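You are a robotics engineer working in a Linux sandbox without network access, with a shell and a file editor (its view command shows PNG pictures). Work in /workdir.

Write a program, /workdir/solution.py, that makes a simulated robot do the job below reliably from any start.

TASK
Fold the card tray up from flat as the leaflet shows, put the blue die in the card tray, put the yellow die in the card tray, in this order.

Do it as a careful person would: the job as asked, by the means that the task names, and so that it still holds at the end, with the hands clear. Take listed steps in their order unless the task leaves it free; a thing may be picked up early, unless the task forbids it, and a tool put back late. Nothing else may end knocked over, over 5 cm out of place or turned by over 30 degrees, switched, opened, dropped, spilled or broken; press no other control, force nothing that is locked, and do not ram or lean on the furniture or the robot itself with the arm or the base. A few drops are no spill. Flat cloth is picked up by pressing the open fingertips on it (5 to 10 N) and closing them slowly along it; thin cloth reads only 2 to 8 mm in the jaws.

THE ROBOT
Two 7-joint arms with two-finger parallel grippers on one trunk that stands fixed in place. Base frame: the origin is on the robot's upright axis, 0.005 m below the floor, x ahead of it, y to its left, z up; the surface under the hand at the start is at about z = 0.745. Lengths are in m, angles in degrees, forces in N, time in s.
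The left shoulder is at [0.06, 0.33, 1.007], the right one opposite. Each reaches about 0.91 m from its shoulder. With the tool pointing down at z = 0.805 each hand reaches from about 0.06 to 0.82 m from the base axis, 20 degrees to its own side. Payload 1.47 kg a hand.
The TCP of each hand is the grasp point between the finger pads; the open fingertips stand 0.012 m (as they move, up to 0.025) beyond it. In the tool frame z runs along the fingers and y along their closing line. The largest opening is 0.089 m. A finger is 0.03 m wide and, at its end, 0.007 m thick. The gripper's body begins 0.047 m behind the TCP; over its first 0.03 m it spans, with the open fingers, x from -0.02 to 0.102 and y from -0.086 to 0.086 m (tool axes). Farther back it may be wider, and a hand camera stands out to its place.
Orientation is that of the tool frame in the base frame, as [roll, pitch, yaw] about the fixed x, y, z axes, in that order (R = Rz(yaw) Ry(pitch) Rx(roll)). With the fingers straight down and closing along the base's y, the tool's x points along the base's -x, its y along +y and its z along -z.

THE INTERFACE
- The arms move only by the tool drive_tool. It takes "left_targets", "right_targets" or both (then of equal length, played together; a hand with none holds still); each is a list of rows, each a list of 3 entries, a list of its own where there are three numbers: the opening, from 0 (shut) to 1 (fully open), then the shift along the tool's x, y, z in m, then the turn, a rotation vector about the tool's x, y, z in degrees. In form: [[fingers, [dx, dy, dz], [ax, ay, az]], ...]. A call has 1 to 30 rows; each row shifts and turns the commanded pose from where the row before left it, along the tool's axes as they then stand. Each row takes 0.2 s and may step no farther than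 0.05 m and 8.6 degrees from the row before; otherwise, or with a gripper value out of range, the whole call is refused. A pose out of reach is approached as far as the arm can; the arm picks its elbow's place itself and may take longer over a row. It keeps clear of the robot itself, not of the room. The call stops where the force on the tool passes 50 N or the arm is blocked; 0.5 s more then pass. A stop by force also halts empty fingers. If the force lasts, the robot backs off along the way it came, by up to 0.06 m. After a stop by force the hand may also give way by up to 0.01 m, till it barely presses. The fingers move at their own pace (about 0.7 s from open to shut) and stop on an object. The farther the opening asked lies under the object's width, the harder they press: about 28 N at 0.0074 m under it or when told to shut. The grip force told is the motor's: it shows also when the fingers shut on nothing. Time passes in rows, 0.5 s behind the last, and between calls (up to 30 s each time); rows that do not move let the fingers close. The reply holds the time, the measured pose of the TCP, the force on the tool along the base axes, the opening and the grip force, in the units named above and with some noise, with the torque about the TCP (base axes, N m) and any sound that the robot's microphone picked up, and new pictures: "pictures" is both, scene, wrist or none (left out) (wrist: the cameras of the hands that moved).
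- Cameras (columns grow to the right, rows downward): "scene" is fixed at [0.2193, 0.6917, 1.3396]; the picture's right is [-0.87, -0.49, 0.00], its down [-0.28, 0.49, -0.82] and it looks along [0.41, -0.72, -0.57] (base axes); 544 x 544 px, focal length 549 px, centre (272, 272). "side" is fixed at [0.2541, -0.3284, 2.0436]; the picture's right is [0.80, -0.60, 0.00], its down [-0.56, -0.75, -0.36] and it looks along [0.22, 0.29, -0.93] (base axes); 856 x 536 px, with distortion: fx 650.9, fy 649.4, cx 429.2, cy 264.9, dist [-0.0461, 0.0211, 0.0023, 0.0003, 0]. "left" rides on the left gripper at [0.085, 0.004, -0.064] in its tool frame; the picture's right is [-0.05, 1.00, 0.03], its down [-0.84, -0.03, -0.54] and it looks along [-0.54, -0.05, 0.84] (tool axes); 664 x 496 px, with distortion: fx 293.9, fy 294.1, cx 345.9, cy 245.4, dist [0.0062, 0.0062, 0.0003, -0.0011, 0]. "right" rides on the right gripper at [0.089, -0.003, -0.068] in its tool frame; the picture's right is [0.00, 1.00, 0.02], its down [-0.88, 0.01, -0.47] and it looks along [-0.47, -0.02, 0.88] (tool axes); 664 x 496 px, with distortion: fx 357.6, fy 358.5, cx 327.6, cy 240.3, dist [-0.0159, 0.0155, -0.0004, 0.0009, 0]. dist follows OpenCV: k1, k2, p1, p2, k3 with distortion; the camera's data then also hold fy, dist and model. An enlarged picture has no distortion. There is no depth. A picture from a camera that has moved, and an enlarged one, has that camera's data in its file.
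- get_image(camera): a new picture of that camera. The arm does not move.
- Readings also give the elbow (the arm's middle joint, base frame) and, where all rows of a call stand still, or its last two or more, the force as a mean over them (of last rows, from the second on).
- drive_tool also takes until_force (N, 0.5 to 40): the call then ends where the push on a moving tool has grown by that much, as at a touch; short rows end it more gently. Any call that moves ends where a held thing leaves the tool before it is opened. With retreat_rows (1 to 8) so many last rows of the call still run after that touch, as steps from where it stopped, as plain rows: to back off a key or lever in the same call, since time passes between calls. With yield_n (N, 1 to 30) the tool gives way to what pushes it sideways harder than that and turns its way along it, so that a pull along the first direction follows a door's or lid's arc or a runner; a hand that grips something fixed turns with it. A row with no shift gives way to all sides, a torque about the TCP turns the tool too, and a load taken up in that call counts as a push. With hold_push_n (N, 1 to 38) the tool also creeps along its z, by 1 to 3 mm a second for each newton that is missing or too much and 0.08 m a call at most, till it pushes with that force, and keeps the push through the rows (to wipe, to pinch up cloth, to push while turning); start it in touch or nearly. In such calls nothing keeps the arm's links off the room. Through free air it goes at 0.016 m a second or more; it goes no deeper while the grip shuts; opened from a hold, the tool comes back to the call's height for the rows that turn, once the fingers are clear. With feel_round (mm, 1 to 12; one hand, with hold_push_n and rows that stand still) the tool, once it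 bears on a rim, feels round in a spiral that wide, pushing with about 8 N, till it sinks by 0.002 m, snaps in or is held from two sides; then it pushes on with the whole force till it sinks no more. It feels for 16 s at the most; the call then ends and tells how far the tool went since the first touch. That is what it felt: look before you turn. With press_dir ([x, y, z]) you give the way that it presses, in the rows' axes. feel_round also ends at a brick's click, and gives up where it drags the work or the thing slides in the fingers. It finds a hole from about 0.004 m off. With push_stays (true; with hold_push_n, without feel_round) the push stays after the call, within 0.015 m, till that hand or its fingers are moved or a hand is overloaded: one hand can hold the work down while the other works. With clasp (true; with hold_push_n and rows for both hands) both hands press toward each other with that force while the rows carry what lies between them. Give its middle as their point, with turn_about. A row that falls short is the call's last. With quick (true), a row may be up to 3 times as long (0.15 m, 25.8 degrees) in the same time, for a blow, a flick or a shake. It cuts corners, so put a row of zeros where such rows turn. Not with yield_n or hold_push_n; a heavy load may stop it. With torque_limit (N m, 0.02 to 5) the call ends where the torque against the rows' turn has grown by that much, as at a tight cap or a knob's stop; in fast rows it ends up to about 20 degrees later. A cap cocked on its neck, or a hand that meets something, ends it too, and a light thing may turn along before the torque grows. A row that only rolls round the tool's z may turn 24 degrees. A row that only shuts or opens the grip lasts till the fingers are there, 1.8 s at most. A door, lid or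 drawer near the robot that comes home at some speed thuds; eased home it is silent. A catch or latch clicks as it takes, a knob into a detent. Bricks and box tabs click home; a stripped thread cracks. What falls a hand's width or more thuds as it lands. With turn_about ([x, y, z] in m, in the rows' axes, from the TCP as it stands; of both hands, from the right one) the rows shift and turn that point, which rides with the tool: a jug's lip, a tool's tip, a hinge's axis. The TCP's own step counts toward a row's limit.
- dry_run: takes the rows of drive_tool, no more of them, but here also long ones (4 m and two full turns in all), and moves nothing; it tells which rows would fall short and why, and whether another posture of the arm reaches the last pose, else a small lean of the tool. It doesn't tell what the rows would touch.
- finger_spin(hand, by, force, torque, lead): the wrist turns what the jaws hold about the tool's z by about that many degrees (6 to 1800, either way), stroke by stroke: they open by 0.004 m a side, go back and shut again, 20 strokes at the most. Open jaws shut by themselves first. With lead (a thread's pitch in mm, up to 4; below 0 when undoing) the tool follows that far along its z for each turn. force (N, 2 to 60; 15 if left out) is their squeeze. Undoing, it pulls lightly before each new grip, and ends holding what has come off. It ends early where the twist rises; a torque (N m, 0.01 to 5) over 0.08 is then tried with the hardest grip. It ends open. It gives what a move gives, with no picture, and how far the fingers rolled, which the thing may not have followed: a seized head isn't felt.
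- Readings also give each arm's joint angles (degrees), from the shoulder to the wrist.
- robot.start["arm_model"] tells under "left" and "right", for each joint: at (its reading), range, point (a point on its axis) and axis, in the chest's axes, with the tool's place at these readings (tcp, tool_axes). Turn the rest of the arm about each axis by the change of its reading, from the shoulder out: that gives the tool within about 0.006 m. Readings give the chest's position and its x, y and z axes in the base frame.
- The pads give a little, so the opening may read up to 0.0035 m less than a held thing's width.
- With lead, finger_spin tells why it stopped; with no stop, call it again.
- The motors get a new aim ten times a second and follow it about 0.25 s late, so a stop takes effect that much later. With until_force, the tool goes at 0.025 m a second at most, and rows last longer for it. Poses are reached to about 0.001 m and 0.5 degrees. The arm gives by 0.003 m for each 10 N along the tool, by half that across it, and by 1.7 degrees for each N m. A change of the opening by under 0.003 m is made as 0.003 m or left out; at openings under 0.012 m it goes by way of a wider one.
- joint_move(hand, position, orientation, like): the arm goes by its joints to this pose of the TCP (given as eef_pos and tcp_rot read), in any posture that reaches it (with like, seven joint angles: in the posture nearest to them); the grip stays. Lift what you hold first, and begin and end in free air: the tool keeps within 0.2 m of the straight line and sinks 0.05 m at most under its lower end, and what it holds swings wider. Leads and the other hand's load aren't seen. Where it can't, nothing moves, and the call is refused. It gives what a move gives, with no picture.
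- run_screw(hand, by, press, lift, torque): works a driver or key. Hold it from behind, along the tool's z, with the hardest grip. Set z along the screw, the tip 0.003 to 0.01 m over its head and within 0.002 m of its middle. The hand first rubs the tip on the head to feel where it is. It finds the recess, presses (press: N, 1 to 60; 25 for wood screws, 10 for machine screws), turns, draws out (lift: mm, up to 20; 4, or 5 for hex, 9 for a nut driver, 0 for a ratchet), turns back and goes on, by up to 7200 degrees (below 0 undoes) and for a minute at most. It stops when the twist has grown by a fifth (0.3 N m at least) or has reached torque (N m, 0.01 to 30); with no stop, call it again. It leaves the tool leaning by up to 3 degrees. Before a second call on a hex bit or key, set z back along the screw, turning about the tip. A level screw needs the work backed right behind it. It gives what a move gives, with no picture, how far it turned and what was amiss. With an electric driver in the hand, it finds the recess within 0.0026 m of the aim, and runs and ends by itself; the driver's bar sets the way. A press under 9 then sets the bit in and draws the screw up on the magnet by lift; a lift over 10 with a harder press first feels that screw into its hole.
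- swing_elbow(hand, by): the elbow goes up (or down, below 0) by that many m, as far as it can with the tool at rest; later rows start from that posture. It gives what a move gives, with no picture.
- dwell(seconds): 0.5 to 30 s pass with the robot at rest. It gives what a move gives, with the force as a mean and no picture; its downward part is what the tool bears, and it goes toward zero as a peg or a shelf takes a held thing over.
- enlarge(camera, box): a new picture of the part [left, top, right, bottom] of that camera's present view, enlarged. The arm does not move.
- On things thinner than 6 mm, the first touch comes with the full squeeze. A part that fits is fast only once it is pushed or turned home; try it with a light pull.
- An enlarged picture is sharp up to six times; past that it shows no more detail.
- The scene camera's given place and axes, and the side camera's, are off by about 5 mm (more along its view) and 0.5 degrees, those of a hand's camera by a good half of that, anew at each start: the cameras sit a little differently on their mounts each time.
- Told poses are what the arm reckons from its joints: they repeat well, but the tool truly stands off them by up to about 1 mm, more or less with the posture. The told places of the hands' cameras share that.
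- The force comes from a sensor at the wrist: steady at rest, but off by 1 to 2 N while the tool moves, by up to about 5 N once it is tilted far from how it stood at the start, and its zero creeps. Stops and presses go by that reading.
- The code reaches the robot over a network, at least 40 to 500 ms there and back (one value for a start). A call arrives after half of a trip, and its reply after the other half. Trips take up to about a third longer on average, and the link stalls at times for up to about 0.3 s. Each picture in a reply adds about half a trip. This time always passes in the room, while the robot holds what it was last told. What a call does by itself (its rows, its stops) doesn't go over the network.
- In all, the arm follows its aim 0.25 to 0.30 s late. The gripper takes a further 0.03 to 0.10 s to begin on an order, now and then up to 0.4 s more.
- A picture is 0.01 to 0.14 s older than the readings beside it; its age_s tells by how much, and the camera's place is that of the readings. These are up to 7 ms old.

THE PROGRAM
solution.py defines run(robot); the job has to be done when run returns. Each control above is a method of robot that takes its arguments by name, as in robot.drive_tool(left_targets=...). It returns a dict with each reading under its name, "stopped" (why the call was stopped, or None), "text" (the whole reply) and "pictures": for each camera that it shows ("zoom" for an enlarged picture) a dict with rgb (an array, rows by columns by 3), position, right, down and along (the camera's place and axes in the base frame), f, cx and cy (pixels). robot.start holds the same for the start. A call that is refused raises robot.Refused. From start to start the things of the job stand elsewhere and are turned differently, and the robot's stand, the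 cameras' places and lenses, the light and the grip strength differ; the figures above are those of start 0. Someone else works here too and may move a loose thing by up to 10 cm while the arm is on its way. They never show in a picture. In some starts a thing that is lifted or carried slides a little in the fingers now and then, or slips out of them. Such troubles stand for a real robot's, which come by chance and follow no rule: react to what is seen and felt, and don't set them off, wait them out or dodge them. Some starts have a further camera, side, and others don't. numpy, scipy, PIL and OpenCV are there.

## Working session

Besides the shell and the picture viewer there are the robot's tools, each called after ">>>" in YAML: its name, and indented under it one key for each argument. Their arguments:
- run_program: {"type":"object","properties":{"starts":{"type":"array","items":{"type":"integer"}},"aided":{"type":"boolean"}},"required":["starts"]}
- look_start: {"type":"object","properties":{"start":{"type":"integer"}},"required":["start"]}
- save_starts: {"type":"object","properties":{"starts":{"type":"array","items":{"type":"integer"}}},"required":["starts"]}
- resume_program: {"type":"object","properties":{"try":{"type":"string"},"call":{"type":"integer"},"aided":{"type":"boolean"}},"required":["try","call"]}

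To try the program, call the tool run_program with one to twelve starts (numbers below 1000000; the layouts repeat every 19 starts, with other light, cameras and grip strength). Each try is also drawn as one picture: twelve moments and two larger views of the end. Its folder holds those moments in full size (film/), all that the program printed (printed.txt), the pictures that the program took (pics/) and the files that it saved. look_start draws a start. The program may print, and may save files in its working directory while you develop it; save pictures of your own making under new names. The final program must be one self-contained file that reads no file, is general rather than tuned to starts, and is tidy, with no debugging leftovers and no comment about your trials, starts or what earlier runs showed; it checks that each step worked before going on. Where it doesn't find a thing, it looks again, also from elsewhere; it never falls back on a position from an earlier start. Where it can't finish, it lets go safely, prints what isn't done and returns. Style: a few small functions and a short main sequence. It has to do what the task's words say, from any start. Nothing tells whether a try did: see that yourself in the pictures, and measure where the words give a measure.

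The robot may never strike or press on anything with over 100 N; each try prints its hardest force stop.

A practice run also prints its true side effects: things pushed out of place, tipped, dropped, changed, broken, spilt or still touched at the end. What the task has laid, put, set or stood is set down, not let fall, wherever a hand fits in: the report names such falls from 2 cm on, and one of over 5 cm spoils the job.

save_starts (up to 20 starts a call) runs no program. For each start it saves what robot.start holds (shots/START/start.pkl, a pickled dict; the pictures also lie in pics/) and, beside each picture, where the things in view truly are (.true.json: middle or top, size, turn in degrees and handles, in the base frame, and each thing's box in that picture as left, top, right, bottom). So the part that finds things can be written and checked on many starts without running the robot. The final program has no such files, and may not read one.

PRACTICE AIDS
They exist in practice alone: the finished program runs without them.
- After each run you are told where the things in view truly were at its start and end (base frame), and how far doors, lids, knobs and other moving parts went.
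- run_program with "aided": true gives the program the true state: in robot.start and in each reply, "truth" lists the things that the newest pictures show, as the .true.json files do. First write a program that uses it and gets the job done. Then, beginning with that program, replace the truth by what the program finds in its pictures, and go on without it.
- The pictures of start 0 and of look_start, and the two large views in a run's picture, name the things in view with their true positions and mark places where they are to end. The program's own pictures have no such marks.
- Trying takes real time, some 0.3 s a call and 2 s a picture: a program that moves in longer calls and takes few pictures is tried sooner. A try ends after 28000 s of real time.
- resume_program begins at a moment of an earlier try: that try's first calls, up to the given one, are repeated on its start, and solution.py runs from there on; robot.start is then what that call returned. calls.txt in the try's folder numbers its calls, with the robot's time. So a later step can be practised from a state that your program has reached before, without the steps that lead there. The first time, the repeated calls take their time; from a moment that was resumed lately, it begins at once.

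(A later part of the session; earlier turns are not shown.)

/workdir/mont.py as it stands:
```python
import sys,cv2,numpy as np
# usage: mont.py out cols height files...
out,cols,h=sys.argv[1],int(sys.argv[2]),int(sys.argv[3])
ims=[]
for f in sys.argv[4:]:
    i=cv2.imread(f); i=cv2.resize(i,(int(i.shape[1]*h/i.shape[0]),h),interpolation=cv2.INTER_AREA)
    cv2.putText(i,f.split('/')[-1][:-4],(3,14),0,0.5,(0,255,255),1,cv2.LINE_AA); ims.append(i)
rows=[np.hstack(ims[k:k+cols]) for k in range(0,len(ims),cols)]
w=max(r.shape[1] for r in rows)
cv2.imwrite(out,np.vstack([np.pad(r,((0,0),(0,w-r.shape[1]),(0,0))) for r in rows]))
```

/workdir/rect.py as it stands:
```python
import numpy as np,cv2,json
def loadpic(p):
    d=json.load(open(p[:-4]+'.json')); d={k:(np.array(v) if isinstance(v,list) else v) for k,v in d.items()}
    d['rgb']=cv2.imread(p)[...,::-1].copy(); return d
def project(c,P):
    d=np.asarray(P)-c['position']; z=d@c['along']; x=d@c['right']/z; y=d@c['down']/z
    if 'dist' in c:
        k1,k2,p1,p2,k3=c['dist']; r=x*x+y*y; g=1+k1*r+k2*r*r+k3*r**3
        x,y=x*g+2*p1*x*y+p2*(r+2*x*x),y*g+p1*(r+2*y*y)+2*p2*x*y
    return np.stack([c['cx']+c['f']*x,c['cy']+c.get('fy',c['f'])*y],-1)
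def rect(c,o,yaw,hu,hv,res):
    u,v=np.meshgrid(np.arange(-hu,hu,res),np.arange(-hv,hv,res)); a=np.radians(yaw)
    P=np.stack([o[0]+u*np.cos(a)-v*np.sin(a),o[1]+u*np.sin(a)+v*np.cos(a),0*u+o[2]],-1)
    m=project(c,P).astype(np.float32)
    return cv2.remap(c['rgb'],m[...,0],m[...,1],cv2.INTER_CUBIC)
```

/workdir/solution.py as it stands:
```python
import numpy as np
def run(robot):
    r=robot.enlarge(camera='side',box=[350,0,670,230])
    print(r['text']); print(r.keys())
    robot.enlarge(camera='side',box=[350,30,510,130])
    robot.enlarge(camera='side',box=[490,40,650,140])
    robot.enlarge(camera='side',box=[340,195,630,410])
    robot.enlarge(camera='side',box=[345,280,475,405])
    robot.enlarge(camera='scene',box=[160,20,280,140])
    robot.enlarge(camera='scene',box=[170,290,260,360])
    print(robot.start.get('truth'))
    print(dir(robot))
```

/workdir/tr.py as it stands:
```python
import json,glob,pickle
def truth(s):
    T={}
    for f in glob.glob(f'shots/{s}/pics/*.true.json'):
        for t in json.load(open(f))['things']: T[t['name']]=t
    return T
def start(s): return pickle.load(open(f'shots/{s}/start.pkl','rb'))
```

View /workdir/pics/a.png

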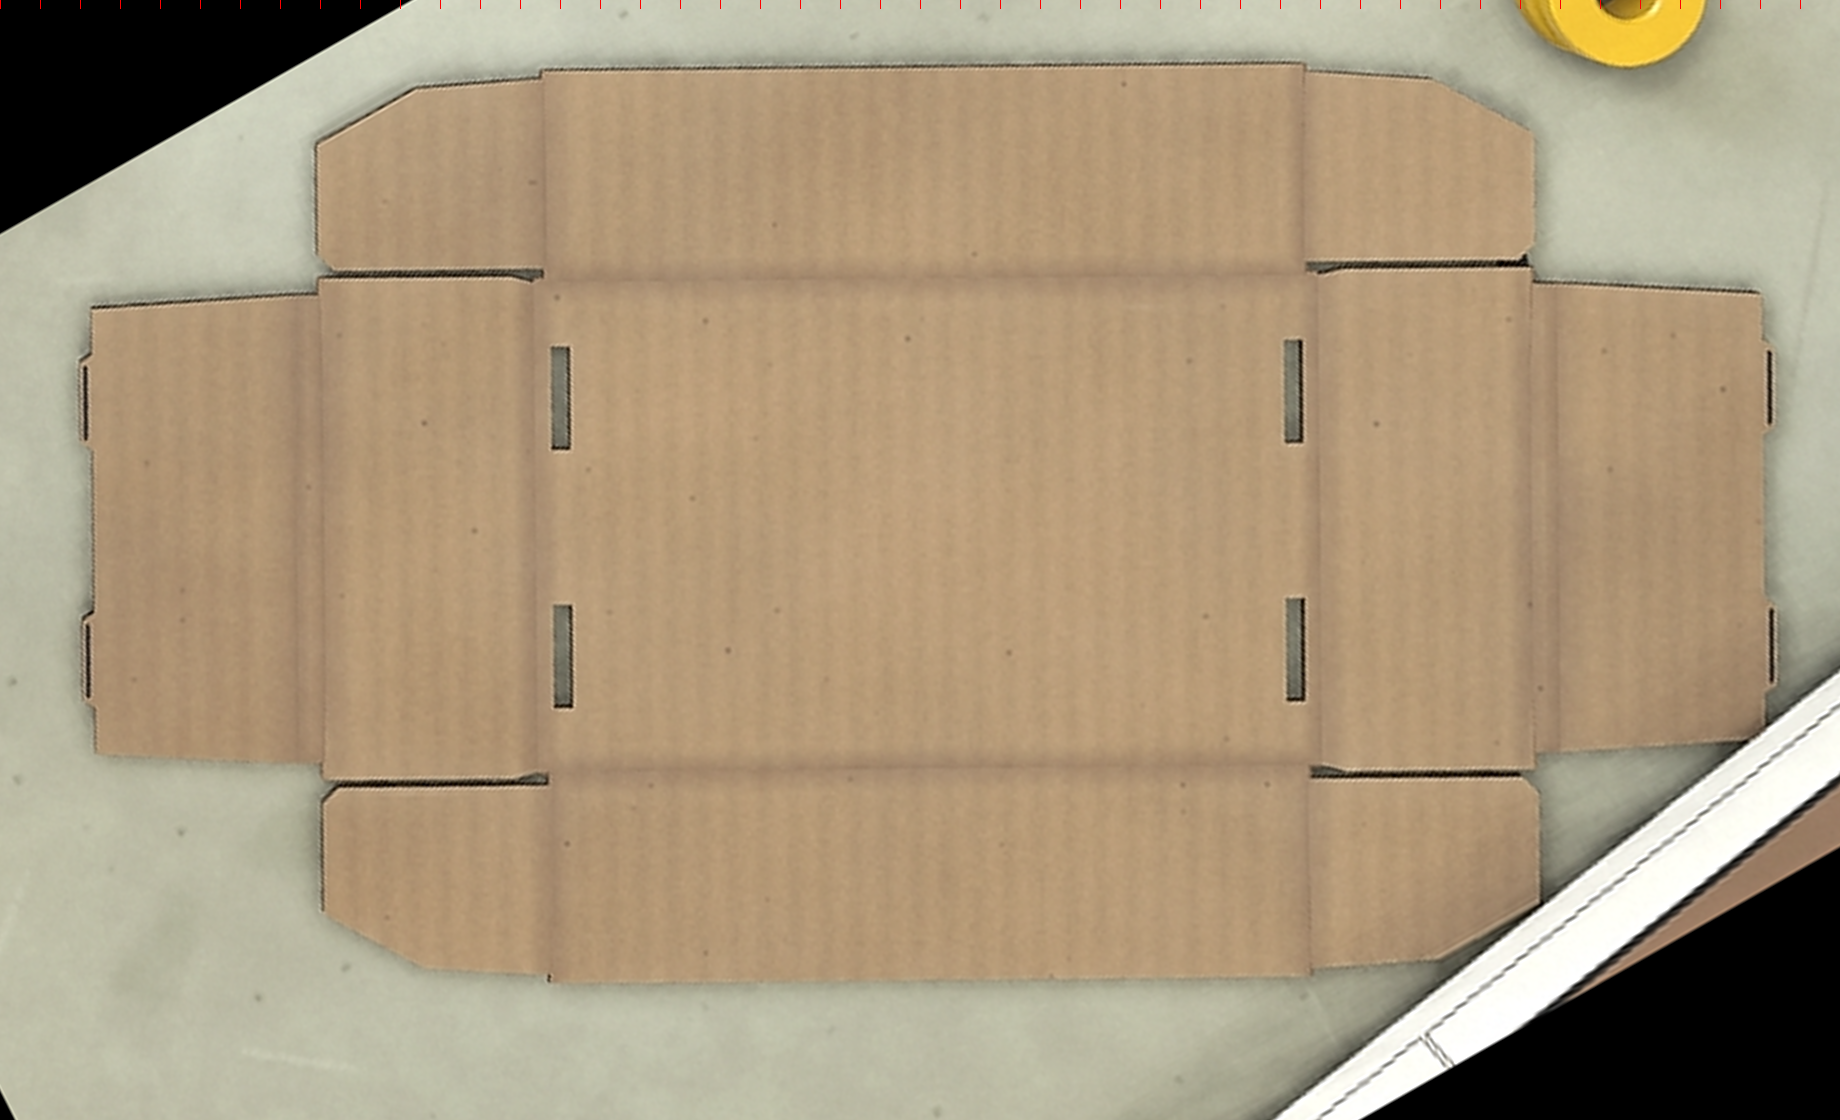

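```bash
cd /workdir
cat > lib0.py <<'E'
import numpy as np
from scipy.spatial.transform import Rotation as Rot
DOWN=np.diag([-1.,1.,-1.])
def rot(ax,deg): return Rot.from_euler(ax,deg,degrees=True).as_matrix()
def tiplen(g):
    s=0.035465-(1-g)*0.0443
    return 0.012+np.sqrt(0.055**2-s*s)-0.04204
class Rig:
    def __init__(s,robot):
        s.r=robot; s.last=robot.start; s.T={}; s.g={h:min(1,s.last[h+'_opening']/0.0887) for h in('left','right')}; s.p={}; s.R={}
        s.note(s.last)
        for h in s.g: s.sync(h)
    def note(s,r):
        for t in r.get('truth',[]): s.T[t['name'].replace('card tray ','')]=t
        if 'left_eef_pos' in r: s.last=r
        for l in r['text'].split('\n'):
            if any(w in l for w in('sound','heard','click','thud')): print('   >>',l)
        return r
    def pos(s,h): return np.array(s.last[h+'_eef_pos'])
    def ori(s,h): return rot('xyz',s.last[h+'_tcp_rot'])
    def sync(s,h): s.p[h]=s.pos(h); s.R[h]=s.ori(h)
    def go(s,left=None,right=None,step=0.04,turn=8,**kw):
        paths={h:(p if isinstance(p,list) else [p]) for h,p in(('left',left),('right',right)) if p is not None}
        rows={h:[] for h in paths}
        for i in range(max(map(len,paths.values()))):
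            tg={h:p[min(i,len(p)-1)] for h,p in paths.items()}
            rv={h:Rot.from_matrix(s.R[h].T@t[1]).as_rotvec(degrees=True) for h,t in tg.items()}
            n=int(max(max(np.linalg.norm(t[0]-s.p[h])/step,np.linalg.norm(rv[h])/turn) for h,t in tg.items()))+1
            for h,(p,R,g) in tg.items():
                d=(p-s.p[h])/n; dR=Rot.from_rotvec(rv[h]/n,degrees=True).as_matrix()
                for k in range(n):
                    rows[h].append([float(g),(s.R[h].T@d).tolist(),(rv[h]/n).tolist()]); s.R[h]=s.R[h]@dR
                s.p[h]=np.array(p); s.g[h]=g
        n=len(next(iter(rows.values())))
        for k in range(0,n,30):
            r=s.note(s.r.drive_tool(**{h+'_targets':v[k:k+30] for h,v in rows.items()},**kw))
            if r['stopped']:
                print('   stopped:',r['stopped'])
                for h in rows: s.sync(h)
                break
        return r
    def frame(s):
        t=s.T['card tray']; s.F=rot('z',(t['yaw']+180)%180-90); s.o=np.array(t['centre'][:2]+[getattr(s,'z0',t['foot_top_z'][0])])
    def at(s,x,y,z,R=DOWN,g=0,off=(0,0,0)):
        "mm in tray frame of a point given from the middle of the fingertips"
        R=s.F@R
        return (s.o+s.F@np.array([x,y,z])/1000-R@(np.array(off)/1000+[0,0,tiplen(g)]),R,g)
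    def tip(s,h):
        return (s.F.T@(s.pos(h)+s.ori(h)[:,2]*tiplen(s.last[h+'_opening']/0.0887)-s.o)*1000).round(1)
    def say(s,tag,pic=None):
        if pic:
            for c in pic.split(): s.note(s.r.get_image(camera=c))
        a=lambda n:'%.0f'%s.T[n]['now'] if n in s.T else '-'
        t=s.T['card tray']
        print(tag,'| L',s.tip('left'),(s.F.T@s.last['left_ft_force']).round(1),'R',s.tip('right'),(s.F.T@s.last['right_ft_force']).round(1),'| F/B',a('front wall'),a('back wall'),
              *[h[0]+': e '+a(h+' front ear')+' '+a(h+' back ear')+' w '+a(h+' outer wall')+' '+a(h+' wall top')+' '+a(h+' inner wall') for h in('left','right')],
              '|',(s.F.T@(t['centre']-s.o)*1000).round(0),t['yaw'],t['tilt'])
    def zoom(s,cam,xyz=(0,0,30),half=0.17):
        c=s.r.start['pictures'][cam]; d=s.o+s.F@np.array(xyz)/1000-c['position']; z=d@c['along']
        u,v,k=c['cx']+c['f']*(d@c['right'])/z,c['cy']+c['f']*(d@c['down'])/z,c['f']*half/z
        H,W=c['rgb'].shape[:2]
        return s.note(s.r.enlarge(camera=cam,box=[int(max(0,u-k)),int(max(0,v-k)),int(min(W,u+k)),int(min(H,v+k))]))
np.set_printoptions(suppress=True,linewidth=200)
E
cat > e1.py <<'E'
def run(robot):
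    s=Rig(robot); s.frame()
    RL=rot('x',-35)@DOWN
    RR=rot('z',-90)@DOWN
    RR=DOWN
    r=s.go(left=s.at(-10,70,40,RL),right=s.at(-150,-50,40,RR,0))
    print(r['text'])
    s.say('above')
    r=s.go(right=s.at(-150,-50,-5,RR,0),until_force=3,step=0.002); s.say('touch table'); print(r['text'][:300])
    r=s.go(right=s.at(-150,-50,5,RR,0)); s.say('up5')
    r=s.go(left=s.at(-10,70,-5,RL),until_force=12,step=0.002); s.say('hold')
    s.go(right=s.at(-140,-50,0.7,RR,0)); s.say('low')
    s.go(right=s.at(-120,-50,0.7,RR,0),until_force=3,step=0.001); s.say('edge'); s.zoom('scene',(-114,-50,10),0.08)
    x0=s.tip('right')[0]
    for a in (5,10,20,30,45,60):
        s.go(right=s.at(x0+52.5*(1-np.cos(np.radians(a))),-50,0.7+52.5*np.sin(np.radians(a)),RR,0),step=0.003); s.say('a%d'%a)
        if a in(10,30,60): s.zoom('scene',(-114,-50,10),0.08); s.say('  z')
    s.go(right=s.at(-150,-50,40,RR,0)); s.say('off','scene')
E
cat lib0.py e1.py > solution.py
```

```text
(no output)
```

>>> run_program:
  starts: [3]
  aided: true

```text
start 3: the program ran to its end; ended at 30 s after 18 calls; force stops 0; side effects: card tray is still touched; picture: runs/003_start3/film.png
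truly, at the start (base frame, m): card tray middle [0.494, 0.032, 0.738], turned -88.0 degrees; blue die middle [0.572, 0.286, 0.749], turned 62.0 degrees; card tray inside top [0.498, 0.032, 0.739], turned -88.0 degrees; yellow die middle [0.551, -0.357, 0.747], turned -157.0 degrees; card tray left inner wall middle [0.488, 0.216, 0.738], turned to 0.0 degrees (shut 90.0, open 0.0); card tray left wall top middle [0.489, 0.187, 0.738], turned to 0.0 degrees (shut 90.0, open 0.0); card tray left outer wall middle [0.49, 0.157, 0.738], turned to 0.0 degrees (shut 90.0, open 0.0); card tray left front ear middle [0.403, 0.151, 0.738], turned to 0.0 degrees (shut 90.0, open 0.0); card tray left back ear middle [0.577, 0.157, 0.738], turned to 0.0 degrees (shut 90.0, open 0.0); card tray right inner wall middle [0.5, -0.152, 0.738], turned to 0.0 degrees (shut 90.0, open 0.0); card tray right front ear middle [0.412, -0.093, 0.738], turned to 0.0 degrees (shut 90.0, open 0.0); card tray right wall top middle [0.499, -0.123, 0.738], turned to 0.0 degrees (shut 90.0, open 0.0); card tray right outer wall middle [0.498, -0.093, 0.738], turned to 0.0 degrees (shut 90.0, open 0.0); card tray right back ear middle [0.585, -0.087, 0.738], turned to 0.0 degrees (shut 90.0, open 0.0); card tray front wall middle [0.406, 0.029, 0.738], turned to 0.0 degrees (shut 90.0, open 0.0); card tray back wall middle [0.582, 0.035, 0.738], turned to 0.0 degrees (shut 90.0, open 0.0)
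truly, at the end (base frame, m): card tray middle [0.501, 0.034, 0.738], turned -85.0 degrees; blue die middle [0.572, 0.286, 0.749], turned 62.0 degrees; card tray inside top [0.505, 0.034, 0.739], turned -85.0 degrees; yellow die middle [0.551, -0.357, 0.747], turned -157.0 degrees; card tray left outer wall middle [0.489, 0.158, 0.738], turned to 0.0 degrees (shut 90.0, open 0.0); card tray left wall top middle [0.486, 0.188, 0.738], turned to -0.0 degrees (shut 90.0, open 0.0); card tray left front ear middle [0.403, 0.147, 0.738], turned to 0.0 degrees (shut 90.0, open 0.0); card tray front wall middle [0.413, 0.026, 0.738], turned to 0.0 degrees (shut 90.0, open 0.0); card tray left inner wall middle [0.484, 0.217, 0.738], turned to -0.0 degrees (shut 90.0, open 0.0); card tray left back ear middle [0.576, 0.163, 0.738], turned to 0.0 degrees (shut 90.0, open 0.0); card tray right front ear middle [0.426, -0.096, 0.738], turned to 0.0 degrees (shut 90.0, open 0.0); card tray back wall middle [0.588, 0.042, 0.738], turned to 0.0 degrees (shut 90.0, open 0.0); card tray right outer wall middle [0.512, -0.091, 0.738], turned to 0.0 degrees (shut 90.0, open 0.0); card tray right wall top middle [0.515, -0.12, 0.738], turned to -0.0 degrees (shut 90.0, open 0.0); card tray right inner wall middle [0.518, -0.15, 0.738], turned to -0.0 degrees (shut 90.0, open 0.0); card tray right back ear middle [0.598, -0.08, 0.738], turned to 0.0 degrees (shut 90.0, open 0.0)
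truly, parts that move: card tray left inner wall turns from 90 (shut) to 0 (open) degrees: 0 at the start, 0 to 0 on the way, -0 at the end; card tray left wall top turns from 90 (shut) to 0 (open) degrees: 0 at the start, 0 to 0 on the way, -0 at the end; card tray left outer wall turns from 90 (shut) to 0 (open) degrees: 0 at the start, 0 to 0 on the way, 0 at the end; card tray left front ear turns from 90 (shut) to 0 (open) degrees: 0 at the start, 0 to 0 on the way, 0 at the end; card tray left back ear turns from 90 (shut) to 0 (open) degrees: 0 at the start, 0 to 0 on the way, 0 at the end; card tray right inner wall turns from 90 (shut) to 0 (open) degrees: 0 at the start, 0 to 0 on the way, -0 at the end; card tray right front ear turns from 90 (shut) to 0 (open) degrees: 0 at the start, 0 to 0 on the way, 0 at the end; card tray right wall top turns from 90 (shut) to 0 (open) degrees: 0 at the start, 0 to 0 on the way, -0 at the end
78.0]
left_ft_force: [0.2, 0.2, -0.1]
left_torque: [-0.04, 0.01, -0.01]
left_opening: 0.0
left_grasp_force: 22.6
left_joint angles: [119.7, -55.8, -109.1, 136.0, -43.0, 24.3, -139.6]
left_elbow: [0.228, 0.524, 1.1581]
r
up5 | L [-10.3  70.2  40. ] [0.2 0.2 0. ] R [-150.3  -50.2    5. ] [ 0.1  0.1 -0.5] | F/B 0 0 l: e 0 0 w 0 0 0 r: e 0 0 w 0 0 0 | [0. 0. 2.] -88.0 0
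   stopped: stopped in row 22 (left hand): the force on the tool changed by as much as was asked; the commanded pose now lies on the row's line, as far along as the tool got
hold | L [-10.1  70.2   6.2] [-0.4  0.8  3.2] R [-150.1  -50.     5.3] [ 0.1 -0.  -0.5] | F/B 0 0 l: e 0 0 w 0 -0 -0 r: e 0 0 w 0 -0 -0 | [0. 0. 2.] -88.0 0
low | L [-10.1  70.1   6.2] [-0.6  0.7  3.2] R [-139.9  -50.1    0.5] [ 0.1 -0.  -0.4] | F/B 0 0 l: e 0 0 w 0 -0 -0 r: e 0 0 w 0 -0 -0 | [0. 0. 2.] -88.0 0
edge | L [-9.  70.4  5.9] [1.4 0.6 3. ] R [-119.9  -49.8    0.9] [-0.7 -0.4 -0.4] | F/B 0 0 l: e 0 0 w 0 -0 -0 r: e 0 0 w 0 -0 -0 | [7. 2. 2.] -85.0 0
a5 | L [-9.2 70.4  5.9] [1.4 0.3 3.1] R [-119.4  -50.     5.4] [ 0.1 -0.  -0.4] | F/B 0 0 l: e 0 0 w 0 -0 -0 r: e 0 0 w 0 -0 -0 | [7. 2. 2.] -85.0 0
a10 | L [-9.2 70.4  5.9] [1.2 0.5 3.2] R [-118.9  -50.6   10.3] [ 0.4 -0.  -0.5] | F/B 0 0 l: e 0 0 w 0 -0 -0 r: e 0 0 w 0 -0 -0 | [7. 2. 2.] -85.0 0
  z | L [-9.2 70.4  5.9] [1.2 0.5 3.2] R [-118.9  -50.6   10.3] [ 0.4 -0.  -0.5] | F/B 0 0 l: e 0 0 w 0 -0 -0 r: e 0 0 w 0 -0 -0 | [7. 2. 2.] -85.0 0
a20 | L [-9.2 70.3  5.9] [1.2 0.6 3. ] R [-116.1  -50.3   18.9] [ 0.1 -0.1 -0.8] | F/B 0 0 l: e 0 0 w 0 -0 -0 r: e 0 0 w 0 -0 -0 | [7. 2. 2.] -85.0 0
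a30 | L [-9.2 70.3  5.9] [1.3 0.7 3.3] R [-113.1  -49.8   27.4] [ 0.5 -0.  -0.3] | F/B 0 0 l: e 0 0 w 0 -0 -0 r: e 0 0 w 0 -0 -0 | [7. 2. 2.] -85.0 0
  z | L [-9.2 70.3  5.9] [1.3 0.7 3.3] R [-113.1  -49.8   27.4] [ 0.5 -0.  -0.3] | F/B 0 0 l: e 0 0 w 0 -0 -0 r: e 0 0 w 0 -0 -0 | [7. 2. 2.] -85.0 0
a45 | L [-9.2 70.3  5.9] [1.2 0.6 3.3] R [-104.2  -50.5   38.5] [ 0.3 -0.1 -0.4] | F/B 0 0 l: e 0 0 w 0 -0 -0 r: e 0 0 w 0 -0 -0 | [7. 2. 2.] -85.0 0
a60 | L [-9.2 70.3  5.9] [1.1 0.6 3.3] R [-93.3 -50.6  47.1] [ 0.1  0.1 -0.2] | F/B 0 0 l: e 0 0 w 0 -0 -0 r: e 0 0 w 0 -0 -0 | [7. 2. 2.] -85.0 0
  z | L [-9.2 70.3  5.9] [1.1 0.6 3.3] R [-93.3 -50.6  47.1] [ 0.1  0.1 -0.2] | F/B 0 0 l: e 0 0 w 0 -0 -0 r: e 0 0 w 0 -0 -0 | [7. 2. 2.] -85.0 0
off | L [-9.6 70.3  5.9] [1.5 0.6 3.1] R [-150.2  -50.1   40.7] [ 0.2  0.1 -0.2] | F/B 0 0 l: e 0 0 w 0 -0 -0 r: e 0 0 w 0 -0 -0 | [7. 2. 2.] -85.0 0
```

```bash
cd /workdir; head -c 1500 runs/003_start3/printed.txt; python3 mont.py pics/a.png 3 450 runs/003_start3/pics/*zoom*.png runs/003_start3/film/10*
```

```text
time_s: 2.2
left_eef_pos: [0.4803, 0.1158, 0.7956]
left_tcp_rot: [-145.0, -0.1, -178.1]
left_ft_force: [0.3, 0.4, 0.0]
left_torque: [-0.03, 0.02, -0.03]
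left_opening: 0.0
left_grasp_force: 22.4
left_joint angles: [119.7, -55.7, -109.1, 136.0, -43.0, 24.4, -139.6]
left_elbow: [0.228, 0.524, 1.1581]
right_eef_pos: [0.3462, -0.0231, 0.7997]
right_tcp_rot: [-179.8, 0.1, -178.0]
right_ft_force: [-0.1, 0.0, -0.2]
right_torque: [0.0, -0.01, 0.01]
right_opening: 0.0
right_grasp_force: 18.4
right_joint angles: [75.5, 8.7, -28.0, 139.0, 7.1, 33.6, -140.1]
right_elbow: [0.1061, -0.2492, 1.2899]
left joints allow a turn about the tool's z of: [50.0, -360.0]
right joints allow a turn about the tool's z of: [350.0, -30.0]
chest position: [0.0, 0.0001, 1.0072]
chest axes: [[1.0, 0.0, 0.0], [0.0, 1.0, -0.0001], [0.0, 0.0001, 1.0]]
above | L [-10.8  70.3  39.7] [0.3 0.4 0. ] R [-149.6  -50.    39.5] [-0.1  0.  -0.2] | F/B 0 0 l: e 0 0 w 0 0 0 r: e 0 0 w 0 0 0 | [0. 0. 2.] -88.0 0
   stopped: stopped in row 22 (right hand): the force on the tool changed by as much as was asked; the commanded pose now lies on the row's line, as far along as the tool got
touch table | L [-10.3  70.2  40. ] [ 0.2  0.2 -0.1] R [-150.1  -50.2    0.1] [ 0.   0.  -0.4] | F/B 0 0 l: e 0 0 w 0 0 0 r: e 0 0 w 0 0 0 | [0. 0. 2.] -88.0 0
time_s: 7.2
left_eef_pos: [0.4808, 0.1157, 0.7959]
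left_tcp_rot: [-145.0, 0.0, -178.0]
left_ft_force: [0.2, 0.2, -0.1]
left_torque: [-0.04, 0.01, -0.01]
left_opening: 0.0
left_grasp_force
```

View /workdir/pics/a.png

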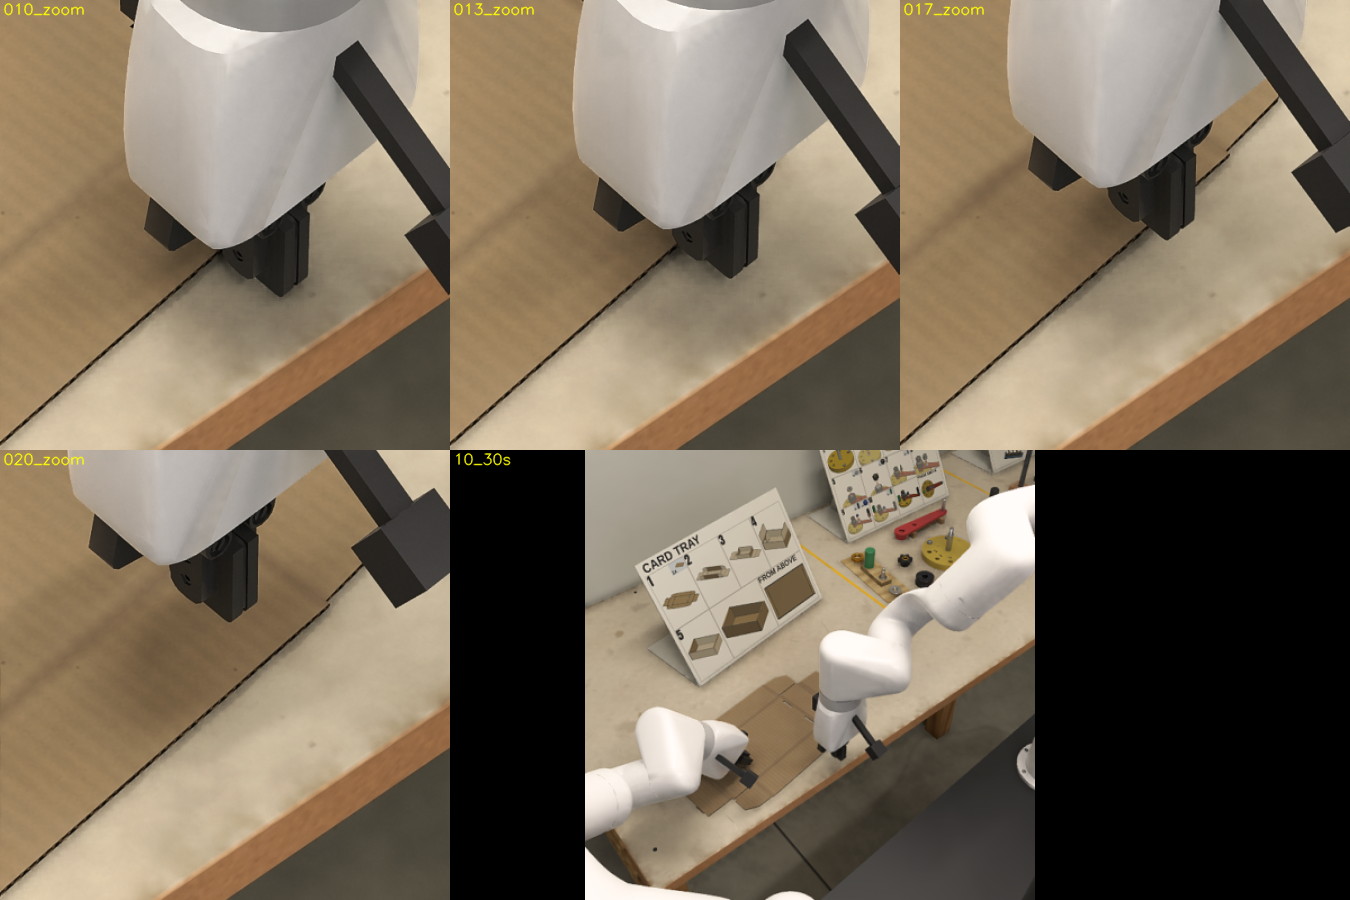

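```bash
cd /workdir; cat > e1.py <<'E'
def hold(s,h,x,y,R,g,f):
    s.go(**{h:s.at(x,y,20,R,g)})
    s.go(**{h:s.at(x,y,-5,R,g)},until_force=4,step=0.002)
    for k in range(3):
        e=f-s.last[h+'_ft_force'][2]
        s.go(**{h:(s.p[h]-[0,0,e*0.00028],s.R[h],g)})
    s.say('hold')
def lift(s,name,RR,g,off,pre=1.2,z=0.7,top=30):
    s.go(right=s.at(-125,-40,30,RR,g,off)); s.go(right=s.at(-122,-40,3,RR,g,off));s.go(right=s.at(-120,-40,z,RR,g,off))
    s.go(right=s.at(-110,-40,z,RR,g,off),until_force=2,step=0.0006); s.say(name+' edge')
    p0=s.p['right']+s.F@[pre/1000,0,0]
    for a in (0,3,6,12,20,top):
        a=np.radians(a)
        s.go(right=(p0+s.F@[0.0525*(1-np.cos(a)),0,0.0525*np.sin(a)],s.R['right'],g),step=0.002); s.say(' a%d'%round(np.degrees(a)))
    s.zoom('scene',(-114,-50,10),0.1)
    s.go(right=s.at(-135,-40,30,RR,g,off)); s.say('off')
def run(robot):
    s=Rig(robot); s.frame()
    RL=rot('x',-35)@rot('z',90)@DOWN
    s.go(left=s.at(0,80,100,RL,1),right=s.at(-150,-100,100,DOWN,0))
    hold(s,'left',0,70,RL,1,22)
    lift(s,'side',DOWN,0,(-15,0,0))
    R=rot('z',-90)@DOWN   # tool y along +X
    R=rot('z',-270)@DOWN
    s.go(right=[s.at(-125,-140,60,rot('z',-a)@DOWN,0) for a in (0,90,180,270)])
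    lift(s,'back',R,0,(0,-7,0))
    lift(s,'pad',rot('y',-4)@R,1,(0,44.3,0),top=20,z=1.2)
    s.go(left=s.at(0,80,100,RL,1)); s.say('end')
E
sed -i "s/print('   stopped:',r\['stopped'\])/print('   stopped:',r['stopped'][15:75])/" lib0.py
cat lib0.py e1.py > solution.py
```

```text
(no output)
```

>>> run_program:
  starts: [3]
  aided: true

```text
start 3: the program ran to its end; ended at 64 s after 45 calls; force stops 0; side effects: none; picture: runs/004_start3/film.png
truly, at the start (base frame, m): card tray middle [0.494, 0.032, 0.738], turned -88.0 degrees; blue die middle [0.572, 0.286, 0.749], turned 62.0 degrees; card tray inside top [0.498, 0.032, 0.739], turned -88.0 degrees; yellow die middle [0.551, -0.357, 0.747], turned -157.0 degrees; card tray left inner wall middle [0.488, 0.216, 0.738], turned to 0.0 degrees (shut 90.0, open 0.0); card tray left wall top middle [0.489, 0.187, 0.738], turned to 0.0 degrees (shut 90.0, open 0.0); card tray left outer wall middle [0.49, 0.157, 0.738], turned to 0.0 degrees (shut 90.0, open 0.0); card tray left front ear middle [0.403, 0.151, 0.738], turned to 0.0 degrees (shut 90.0, open 0.0); card tray left back ear middle [0.577, 0.157, 0.738], turned to 0.0 degrees (shut 90.0, open 0.0); card tray right inner wall middle [0.5, -0.152, 0.738], turned to 0.0 degrees (shut 90.0, open 0.0); card tray right front ear middle [0.412, -0.093, 0.738], turned to 0.0 degrees (shut 90.0, open 0.0); card tray right wall top middle [0.499, -0.123, 0.738], turned to 0.0 degrees (shut 90.0, open 0.0); card tray right outer wall middle [0.498, -0.093, 0.738], turned to 0.0 degrees (shut 90.0, open 0.0); card tray right back ear middle [0.585, -0.087, 0.738], turned to 0.0 degrees (shut 90.0, open 0.0); card tray front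 wall middle [0.406, 0.029, 0.738], turned to 0.0 degrees (shut 90.0, open 0.0); card tray back wall middle [0.582, 0.035, 0.738], turned to 0.0 degrees (shut 90.0, open 0.0)
truly, at the end (base frame, m): card tray middle [0.499, 0.032, 0.738], turned -88.0 degrees; blue die middle [0.572, 0.286, 0.749], turned 62.0 degrees; card tray inside top [0.503, 0.032, 0.739], turned -88.0 degrees; yellow die middle [0.551, -0.357, 0.747], turned -157.0 degrees; card tray front wall middle [0.411, 0.028, 0.738], turned to -0.0 degrees (shut 90.0, open 0.0); card tray right front ear middle [0.417, -0.094, 0.738], turned to 0.0 degrees (shut 90.0, open 0.0); card tray left outer wall middle [0.494, 0.157, 0.738], turned to 0.0 degrees (shut 90.0, open 0.0); card tray left wall top middle [0.493, 0.186, 0.738], turned to -0.0 degrees (shut 90.0, open 0.0); card tray right outer wall middle [0.504, -0.093, 0.738], turned to 0.0 degrees (shut 90.0, open 0.0); card tray left front ear middle [0.407, 0.15, 0.738], turned to 0.0 degrees (shut 90.0, open 0.0); card tray left back ear middle [0.581, 0.157, 0.738], turned to 0.0 degrees (shut 90.0, open 0.0); card tray left inner wall middle [0.492, 0.216, 0.738], turned to -0.0 degrees (shut 90.0, open 0.0); card tray right wall top middle [0.505, -0.123, 0.738], turned to -0.0 degrees (shut 90.0, open 0.0); card tray back wall middle [0.587, 0.035, 0.738], turned to 0.0 degrees (shut 90.0, open 0.0); card tray right inner wall middle [0.506, -0.152, 0.738], turned to -0.0 degrees (shut 90.0, open 0.0); card tray right back ear middle [0.59, -0.087, 0.738], turned to 0.0 degrees (shut 90.0, open 0.0)
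truly, parts that move: card tray left inner wall turns from 90 (shut) to 0 (open) degrees: 0 at the start, 0 to 0 on the way, -0 at the end; card tray left wall top turns from 90 (shut) to 0 (open) degrees: 0 at the start, 0 to 0 on the way, -0 at the end; card tray left outer wall turns from 90 (shut) to 0 (open) degrees: 0 at the start, 0 to 0 on the way, 0 at the end; card tray left front ear turns from 90 (shut) to 0 (open) degrees: 0 at the start, 0 to 0 on the way, 0 at the end; card tray left back ear turns from 90 (shut) to 0 (open) degrees: 0 at the start, 0 to 0 on the way, 0 at the end; card tray right inner wall turns from 90 (shut) to 0 (open) degrees: 0 at the start, 0 to 0 on the way, -0 at the end; card tray right front ear turns from 90 (shut) to 0 (open) degrees: 0 at the start, 0 to 0 on the way, 0 at the end; card tray right wall top turns from 90 (shut) to 0 (open) degrees: 0 at the start, 0 to 0 on the way, -0 at the end
 -0 -0 | [ 1. -1.  2.] -88.0 0
 a0 | L [ 0.7 69.4 12.3] [ 0.1 -0.   0.7] R [-118.9  -39.8    0.7] [ 0.1 -0.  -0.5] | F/B -0 0 l: e 0 0 w 0 -0 -0 r: e 0 0 w 0 -0 -0 | [ 2. -0.  2.] -88.0 0
 a3 | L [ 0.7 69.4 12.3] [ 0.4 -0.1  0.1] R [-118.8  -39.9    4.1] [ 0.3  0.3 -0.5] | F/B -0 0 l: e 0 0 w 0 -0 -0 r: e 0 0 w 0 -0 -0 | [ 2. -0.  2.] -88.0 0
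 a6 | L [ 0.7 69.4 12.3] [0.1 0.1 0.5] R [-118.5  -39.8    6.4] [ 0.   0.1 -0.4] | F/B -0 0 l: e 0 0 w 0 -0 -0 r: e 0 0 w 0 -0 -0 | [ 2. -0.  2.] -88.0 0
 a12 | L [ 0.7 69.4 12.3] [ 0.2 -0.1  0.5] R [-117.6  -39.8   11.5] [-0.  -0.1 -0.9] | F/B -0 0 l: e 0 0 w 0 -0 -0 r: e 0 0 w 0 -0 -0 | [ 2. -0.  2.] -88.0 0
 a20 | L [ 0.7 69.4 12.3] [0.3 0.1 0.3] R [-115.6  -39.9   19.2] [ 0.1  0.1 -0.8] | F/B -0 0 l: e 0 0 w 0 -0 -0 r: e 0 0 w 0 -0 -0 | [ 2. -0.  2.] -88.0 0
 a30 | L [ 0.7 69.4 12.3] [-0.  -0.1  0.5] R [-111.6  -40.1   27.6] [ 0.1  0.3 -0.5] | F/B -0 0 l: e 0 0 w 0 -0 -0 r: e 0 0 w 0 -0 -0 | [ 2. -0.  2.] -88.0 0
off | L [ 0.9 69.6 12.3] [ 0.5 -0.1  0. ] R [-142.4  -41.    29.3] [-0.1  0.1 -0.7] | F/B -0 0 l: e 0 0 w 0 -0 -0 r: e 0 0 w 0 -0 -0 | [ 2. -0.  2.] -88.0 0
pad edge | L [ 0.8 69.4 12.3] [0.5 0.2 0. ] R [-65.7 -40.4   4.1] [ 0.2  0.1 -0.5] | F/B -0 0 l: e 0 0 w 0 -0 -0 r: e 0 0 w 0 -0 -0 | [ 4. -0.  2.] -88.0 0
 a0 | L [ 0.7 69.4 12.3] [0.5 0.2 0.4] R [-65.7 -40.5   4.1] [ 0.   0.  -0.4] | F/B -0 0 l: e 0 0 w 0 -0 -0 r: e 0 0 w 0 -0 -0 | [ 4. -0.  2.] -88.0 0
 a3 | L [ 0.7 69.4 12.3] [0.3 0.3 0.3] R [-65.2 -41.    7.2] [ 0.1 -0.  -0.6] | F/B -0 0 l: e 0 0 w 0 -0 -0 r: e 0 0 w 0 -0 -0 | [ 5. -0.  2.] -88.0 0
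 a6 | L [ 0.7 69.4 12.3] [0.6 0.3 0.2] R [-65.3 -40.5  10.2] [ 0.2  0.1 -0.6] | F/B -0 0 l: e 0 0 w 0 -0 -0 r: e 0 0 w 0 -0 -0 | [ 5. -0.  2.] -88.0 0
 a12 | L [ 0.7 69.4 12.3] [0.3 0.2 0.2] R [-63.7 -40.9  14.9] [ 0.   0.  -0.5] | F/B -0 0 l: e 0 0 w 0 -0 -0 r: e 0 0 w 0 -0 -0 | [ 5. -0.  2.] -88.0 0
 a20 | L [ 0.7 69.4 12.3] [0.  0.3 0.6] R [-62.2 -40.5  23. ] [-0.4  0.2 -0.6] | F/B -0 0 l: e 0 0 w 0 -0 -0 r: e 0 0 w 0 -0 -0 | [ 5. -0.  2.] -88.0 0
 a20 | L [ 0.7 69.4 12.3] [0.2 0.2 0.3] R [-62.3 -40.6  22.7] [-0.6  0.3 -0.9] | F/B -0 0 l: e 0 0 w 0 -0 -0 r: e 0 0 w 0 -0 -0 | [ 5. -0.  2.] -88.0 0
off | L [ 0.8 69.4 12.3] [0.3 0.8 0.5] R [-91.4 -40.1  33.1] [ 0.   0.2 -0.5] | F/B -0 0 l: e 0 0 w 0 -0 -0 r: e 0 0 w 0 -0 -0 | [ 5. -0.  2.] -88.0 0
end | L [  1.   79.7 108.9] [ 0.8 -0.  -0.2] R [-91.2 -40.2  32.9] [-0.2  0.2 -0.4] | F/B -0 0 l: e 0 0 w 0 -0 -0 r: e 0 0 w 0 -0 -0 | [ 5. -0.  2.] -88.0 0
```

```bash
cd /workdir; head -14 runs/004_start3/printed.txt | cut -c1-110; python3 mont.py pics/a.png 3 400 runs/004_start3/pics/*zoom*.png runs/004_start3/film/{02,06,10}*
```

```text
   stopped: 6 (left hand): the force on the tool changed by as much as w
hold | L [ 0.3 69.2 11.8] [-4.7  4.  19.8] R [-150.1 -100.3   99.2] [ 0.1 -0.1 -0.6] | F/B 0 0 l: e 0 0 w 0 -0
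   stopped: 4 (right hand): the force on the tool changed by as much as 
side edge | L [ 0.8 69.3 12.2] [-0.5  0.5  2.5] R [-134.   -40.6    0.1] [ 0.1 -0.1 -0.2] | F/B 0 0 l: e 0 0 w
 a0 | L [ 0.7 69.3 12.2] [ 0.2 -0.   2.2] R [-132.9  -40.4   -0. ] [-0.2  0.  -0.5] | F/B 0 0 l: e 0 0 w 0 -0 
 a3 | L [ 0.7 69.3 12.2] [ 0.5 -0.1  2.2] R [-133.   -40.3    2.6] [-0.5  0.  -0.6] | F/B 0 0 l: e 0 0 w 0 -0 
 a6 | L [ 0.7 69.3 12.2] [ 0.3 -0.   2.5] R [-132.8  -40.5    5.7] [ 0.   0.1 -0.3] | F/B 0 0 l: e 0 0 w 0 -0 
 a12 | L [ 0.7 69.3 12.2] [ 0.3 -0.1  2.5] R [-131.1  -40.6   11.5] [ 0.2  0.2 -0.4] | F/B 0 0 l: e 0 0 w 0 -0
 a20 | L [ 0.7 69.3 12.2] [ 0.5 -0.1  2.4] R [-129.9  -40.4   18.3] [ 0.1 -0.1 -0.5] | F/B 0 0 l: e 0 0 w 0 -0
 a30 | L [ 0.7 69.3 12.2] [ 0.4 -0.1  2.3] R [-125.5  -40.7   26.9] [ 0.   0.  -0.2] | F/B 0 0 l: e 0 0 w 0 -0
off | L [ 0.6 69.3 12.2] [1.  0.2 2. ] R [-149.5  -40.1   30.3] [-0.1  0.  -0.8] | F/B 0 0 l: e 0 0 w 0 -0 -0 
   stopped: 15 (right hand): the force on the tool changed by as much as
back edge | L [ 0.8 69.5 12.3] [ 0.4 -0.2  0.7] R [-119.1  -39.5    2.3] [0.9 0.5 1.4] | F/B -0 0 l: e 0 0 w 0
 a0 | L [ 0.7 69.4 12.3] [ 0.1 -0.   0.7] R [-118.9  -39.8    0.7] [ 0.1 -0.  -0.5] | F/B -0 0 l: e 0 0 w 0 -0
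```

View /workdir/pics/a.png

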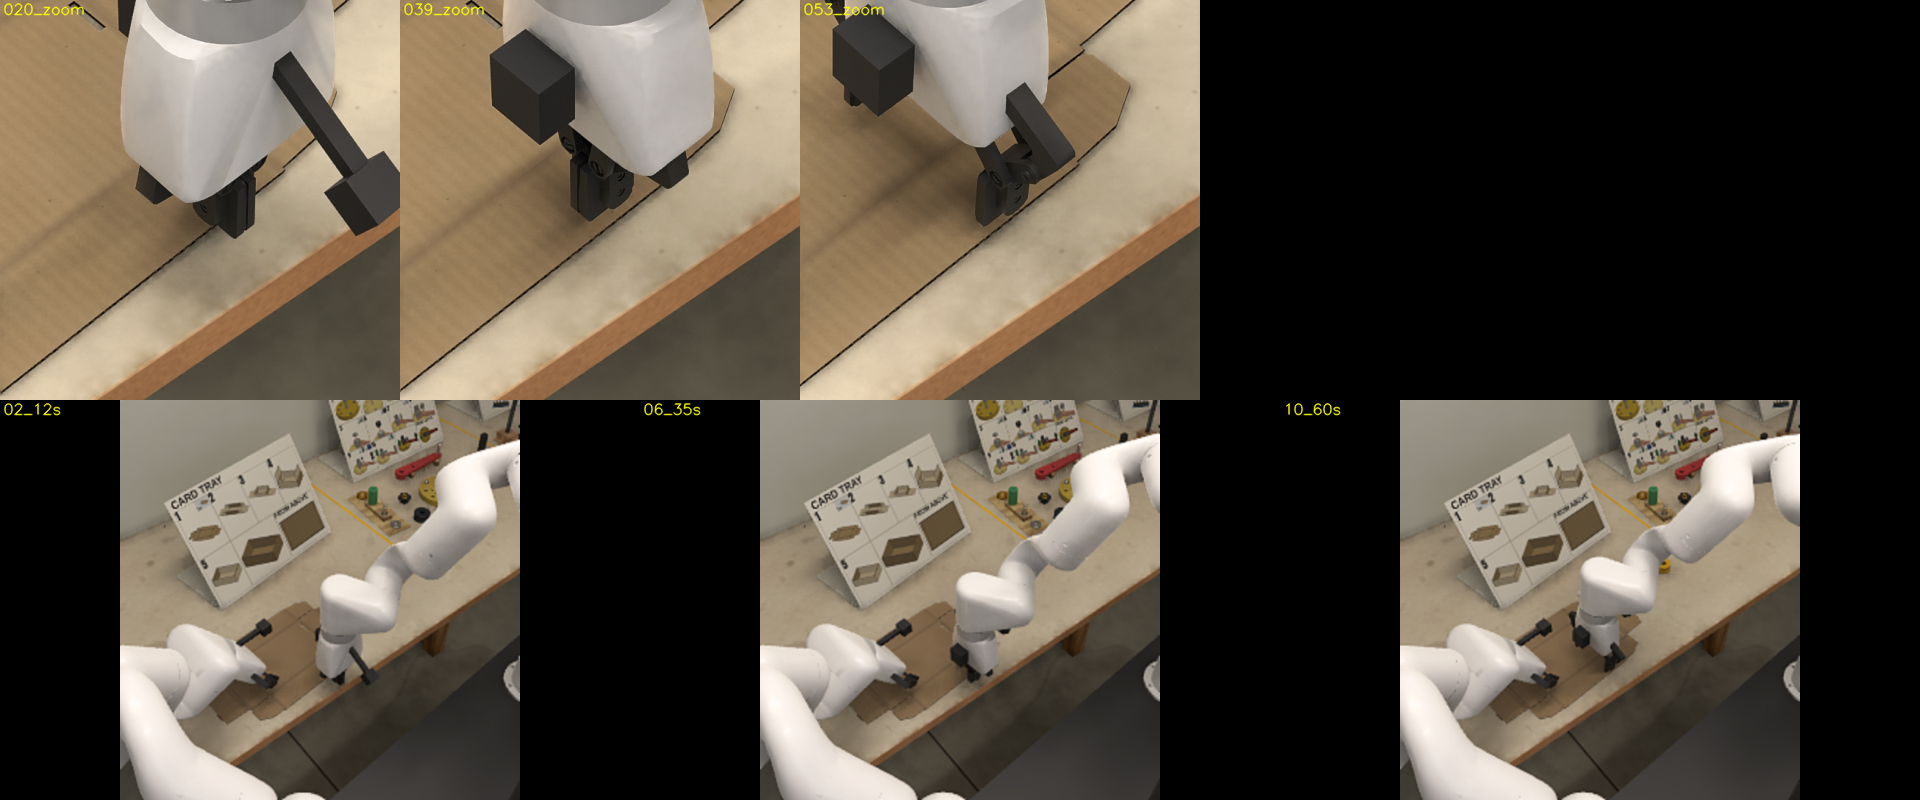

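```bash
cd /workdir
python3 - <<'E'
s=open('/workdir/lib0.py').read()
a=s.index("        print(tag,'| L'"); b=s.index("    def zoom")
s=s[:a]+'''        f=lambda v:','.join('%.1f'%x for x in v)
        print(tag,'|L',f(s.tip('left')),'f',f(s.F.T@s.last['left_ft_force']),'|R',f(s.tip('right')),'f',f(s.F.T@s.last['right_ft_force']),'|FB',a('front wall'),a('back wall'),
              *[h[0]+':e '+a(h+' front ear')+' '+a(h+' back ear')+' w '+a(h+' outer wall')+' '+a(h+' wall top')+' '+a(h+' inner wall') for h in('left','right')],
              '|','%.0f,%.0f,%.0f'%tuple(s.F.T@(t['centre']-s.o)*1000),'%.0f'%t['yaw'],t['tilt'])
    def press(s,h,f,n=4,d=(0,0,-1)):
        r=s.note(s.r.drive_tool(**{h+'_targets':[[s.g[h],[0,0,0],[0,0,0]]]*n},hold_push_n=f,push_stays=True,press_dir=(s.R[h].T@s.F@d).tolist()))
        if r['stopped']: print('   stopped:',r['stopped'])
        s.sync(h); return r
'''+s[b:]
s=s.replace("'%.0f'%s.T[n]['now']","'%d'%round(s.T[n]['now'])")
s+='''
import builtins
def print(*a):
    with open('log.txt','a') as f: builtins.print(*a,file=f)
'''
open('/workdir/lib0.py','w').write(s)
E
cat > e1.py <<'E'
def hold(s,h,x,y,R,g,f):
    s.go(**{h:s.at(x,y,20,R,g)})
    s.go(**{h:s.at(x,y,-5,R,g)},until_force=4,step=0.002)
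    r=s.press(h,f,6); print([l for l in r['text'].split('\n') if not l.startswith(('left_','right_','chest'))])
    s.say('hold')
def lift(s,name,RR,g,off,pre=1.2,z=1.2,top=30):
    s.go(right=s.at(-125,-40,30,RR,g,off)); s.go(right=s.at(-119,-40,3,RR,g,off));s.go(right=s.at(-119,-40,z,RR,g,off))
    s.go(right=s.at(-106,-40,z,RR,g,off),until_force=3,step=0.0006); s.say(name+' edge')
    p0=s.p['right']+s.F@[pre/1000,0,0]
    for a in (0,3,6,12,top):
        a=np.radians(a)
        s.go(right=(p0+s.F@[0.0525*(1-np.cos(a)),0,0.0525*np.sin(a)],s.R['right'],g),step=0.002); s.say(' a%d'%round(np.degrees(a)))
    s.zoom('scene',(-114,-50,10),0.1)
    s.go(right=s.at(-135,-40,30,RR,g,off)); s.say('off')
def run(robot):
    s=Rig(robot); s.frame()
    RL=rot('x',-35)@rot('z',90)@DOWN
    s.go(left=s.at(0,80,100,RL,1),right=s.at(-150,-100,100,DOWN,0))
    hold(s,'left',0,70,RL,1,25)
    lift(s,'side',DOWN,0,(-15,0,0))
    R=rot('z',-270)@DOWN
    s.go(right=[s.at(-125,-140,60,rot('z',-a)@DOWN,0) for a in (0,90,180,270)])
    lift(s,'back',R,0,(0,-7,0))
    lift(s,'pad',rot('y',-4)@R,1,(0,44.3,0),top=20,z=1.5)
    s.go(left=s.at(0,80,100,RL,1)); s.say('end')
E
cat lib0.py e1.py > solution.py
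```

```text
(no output)
```

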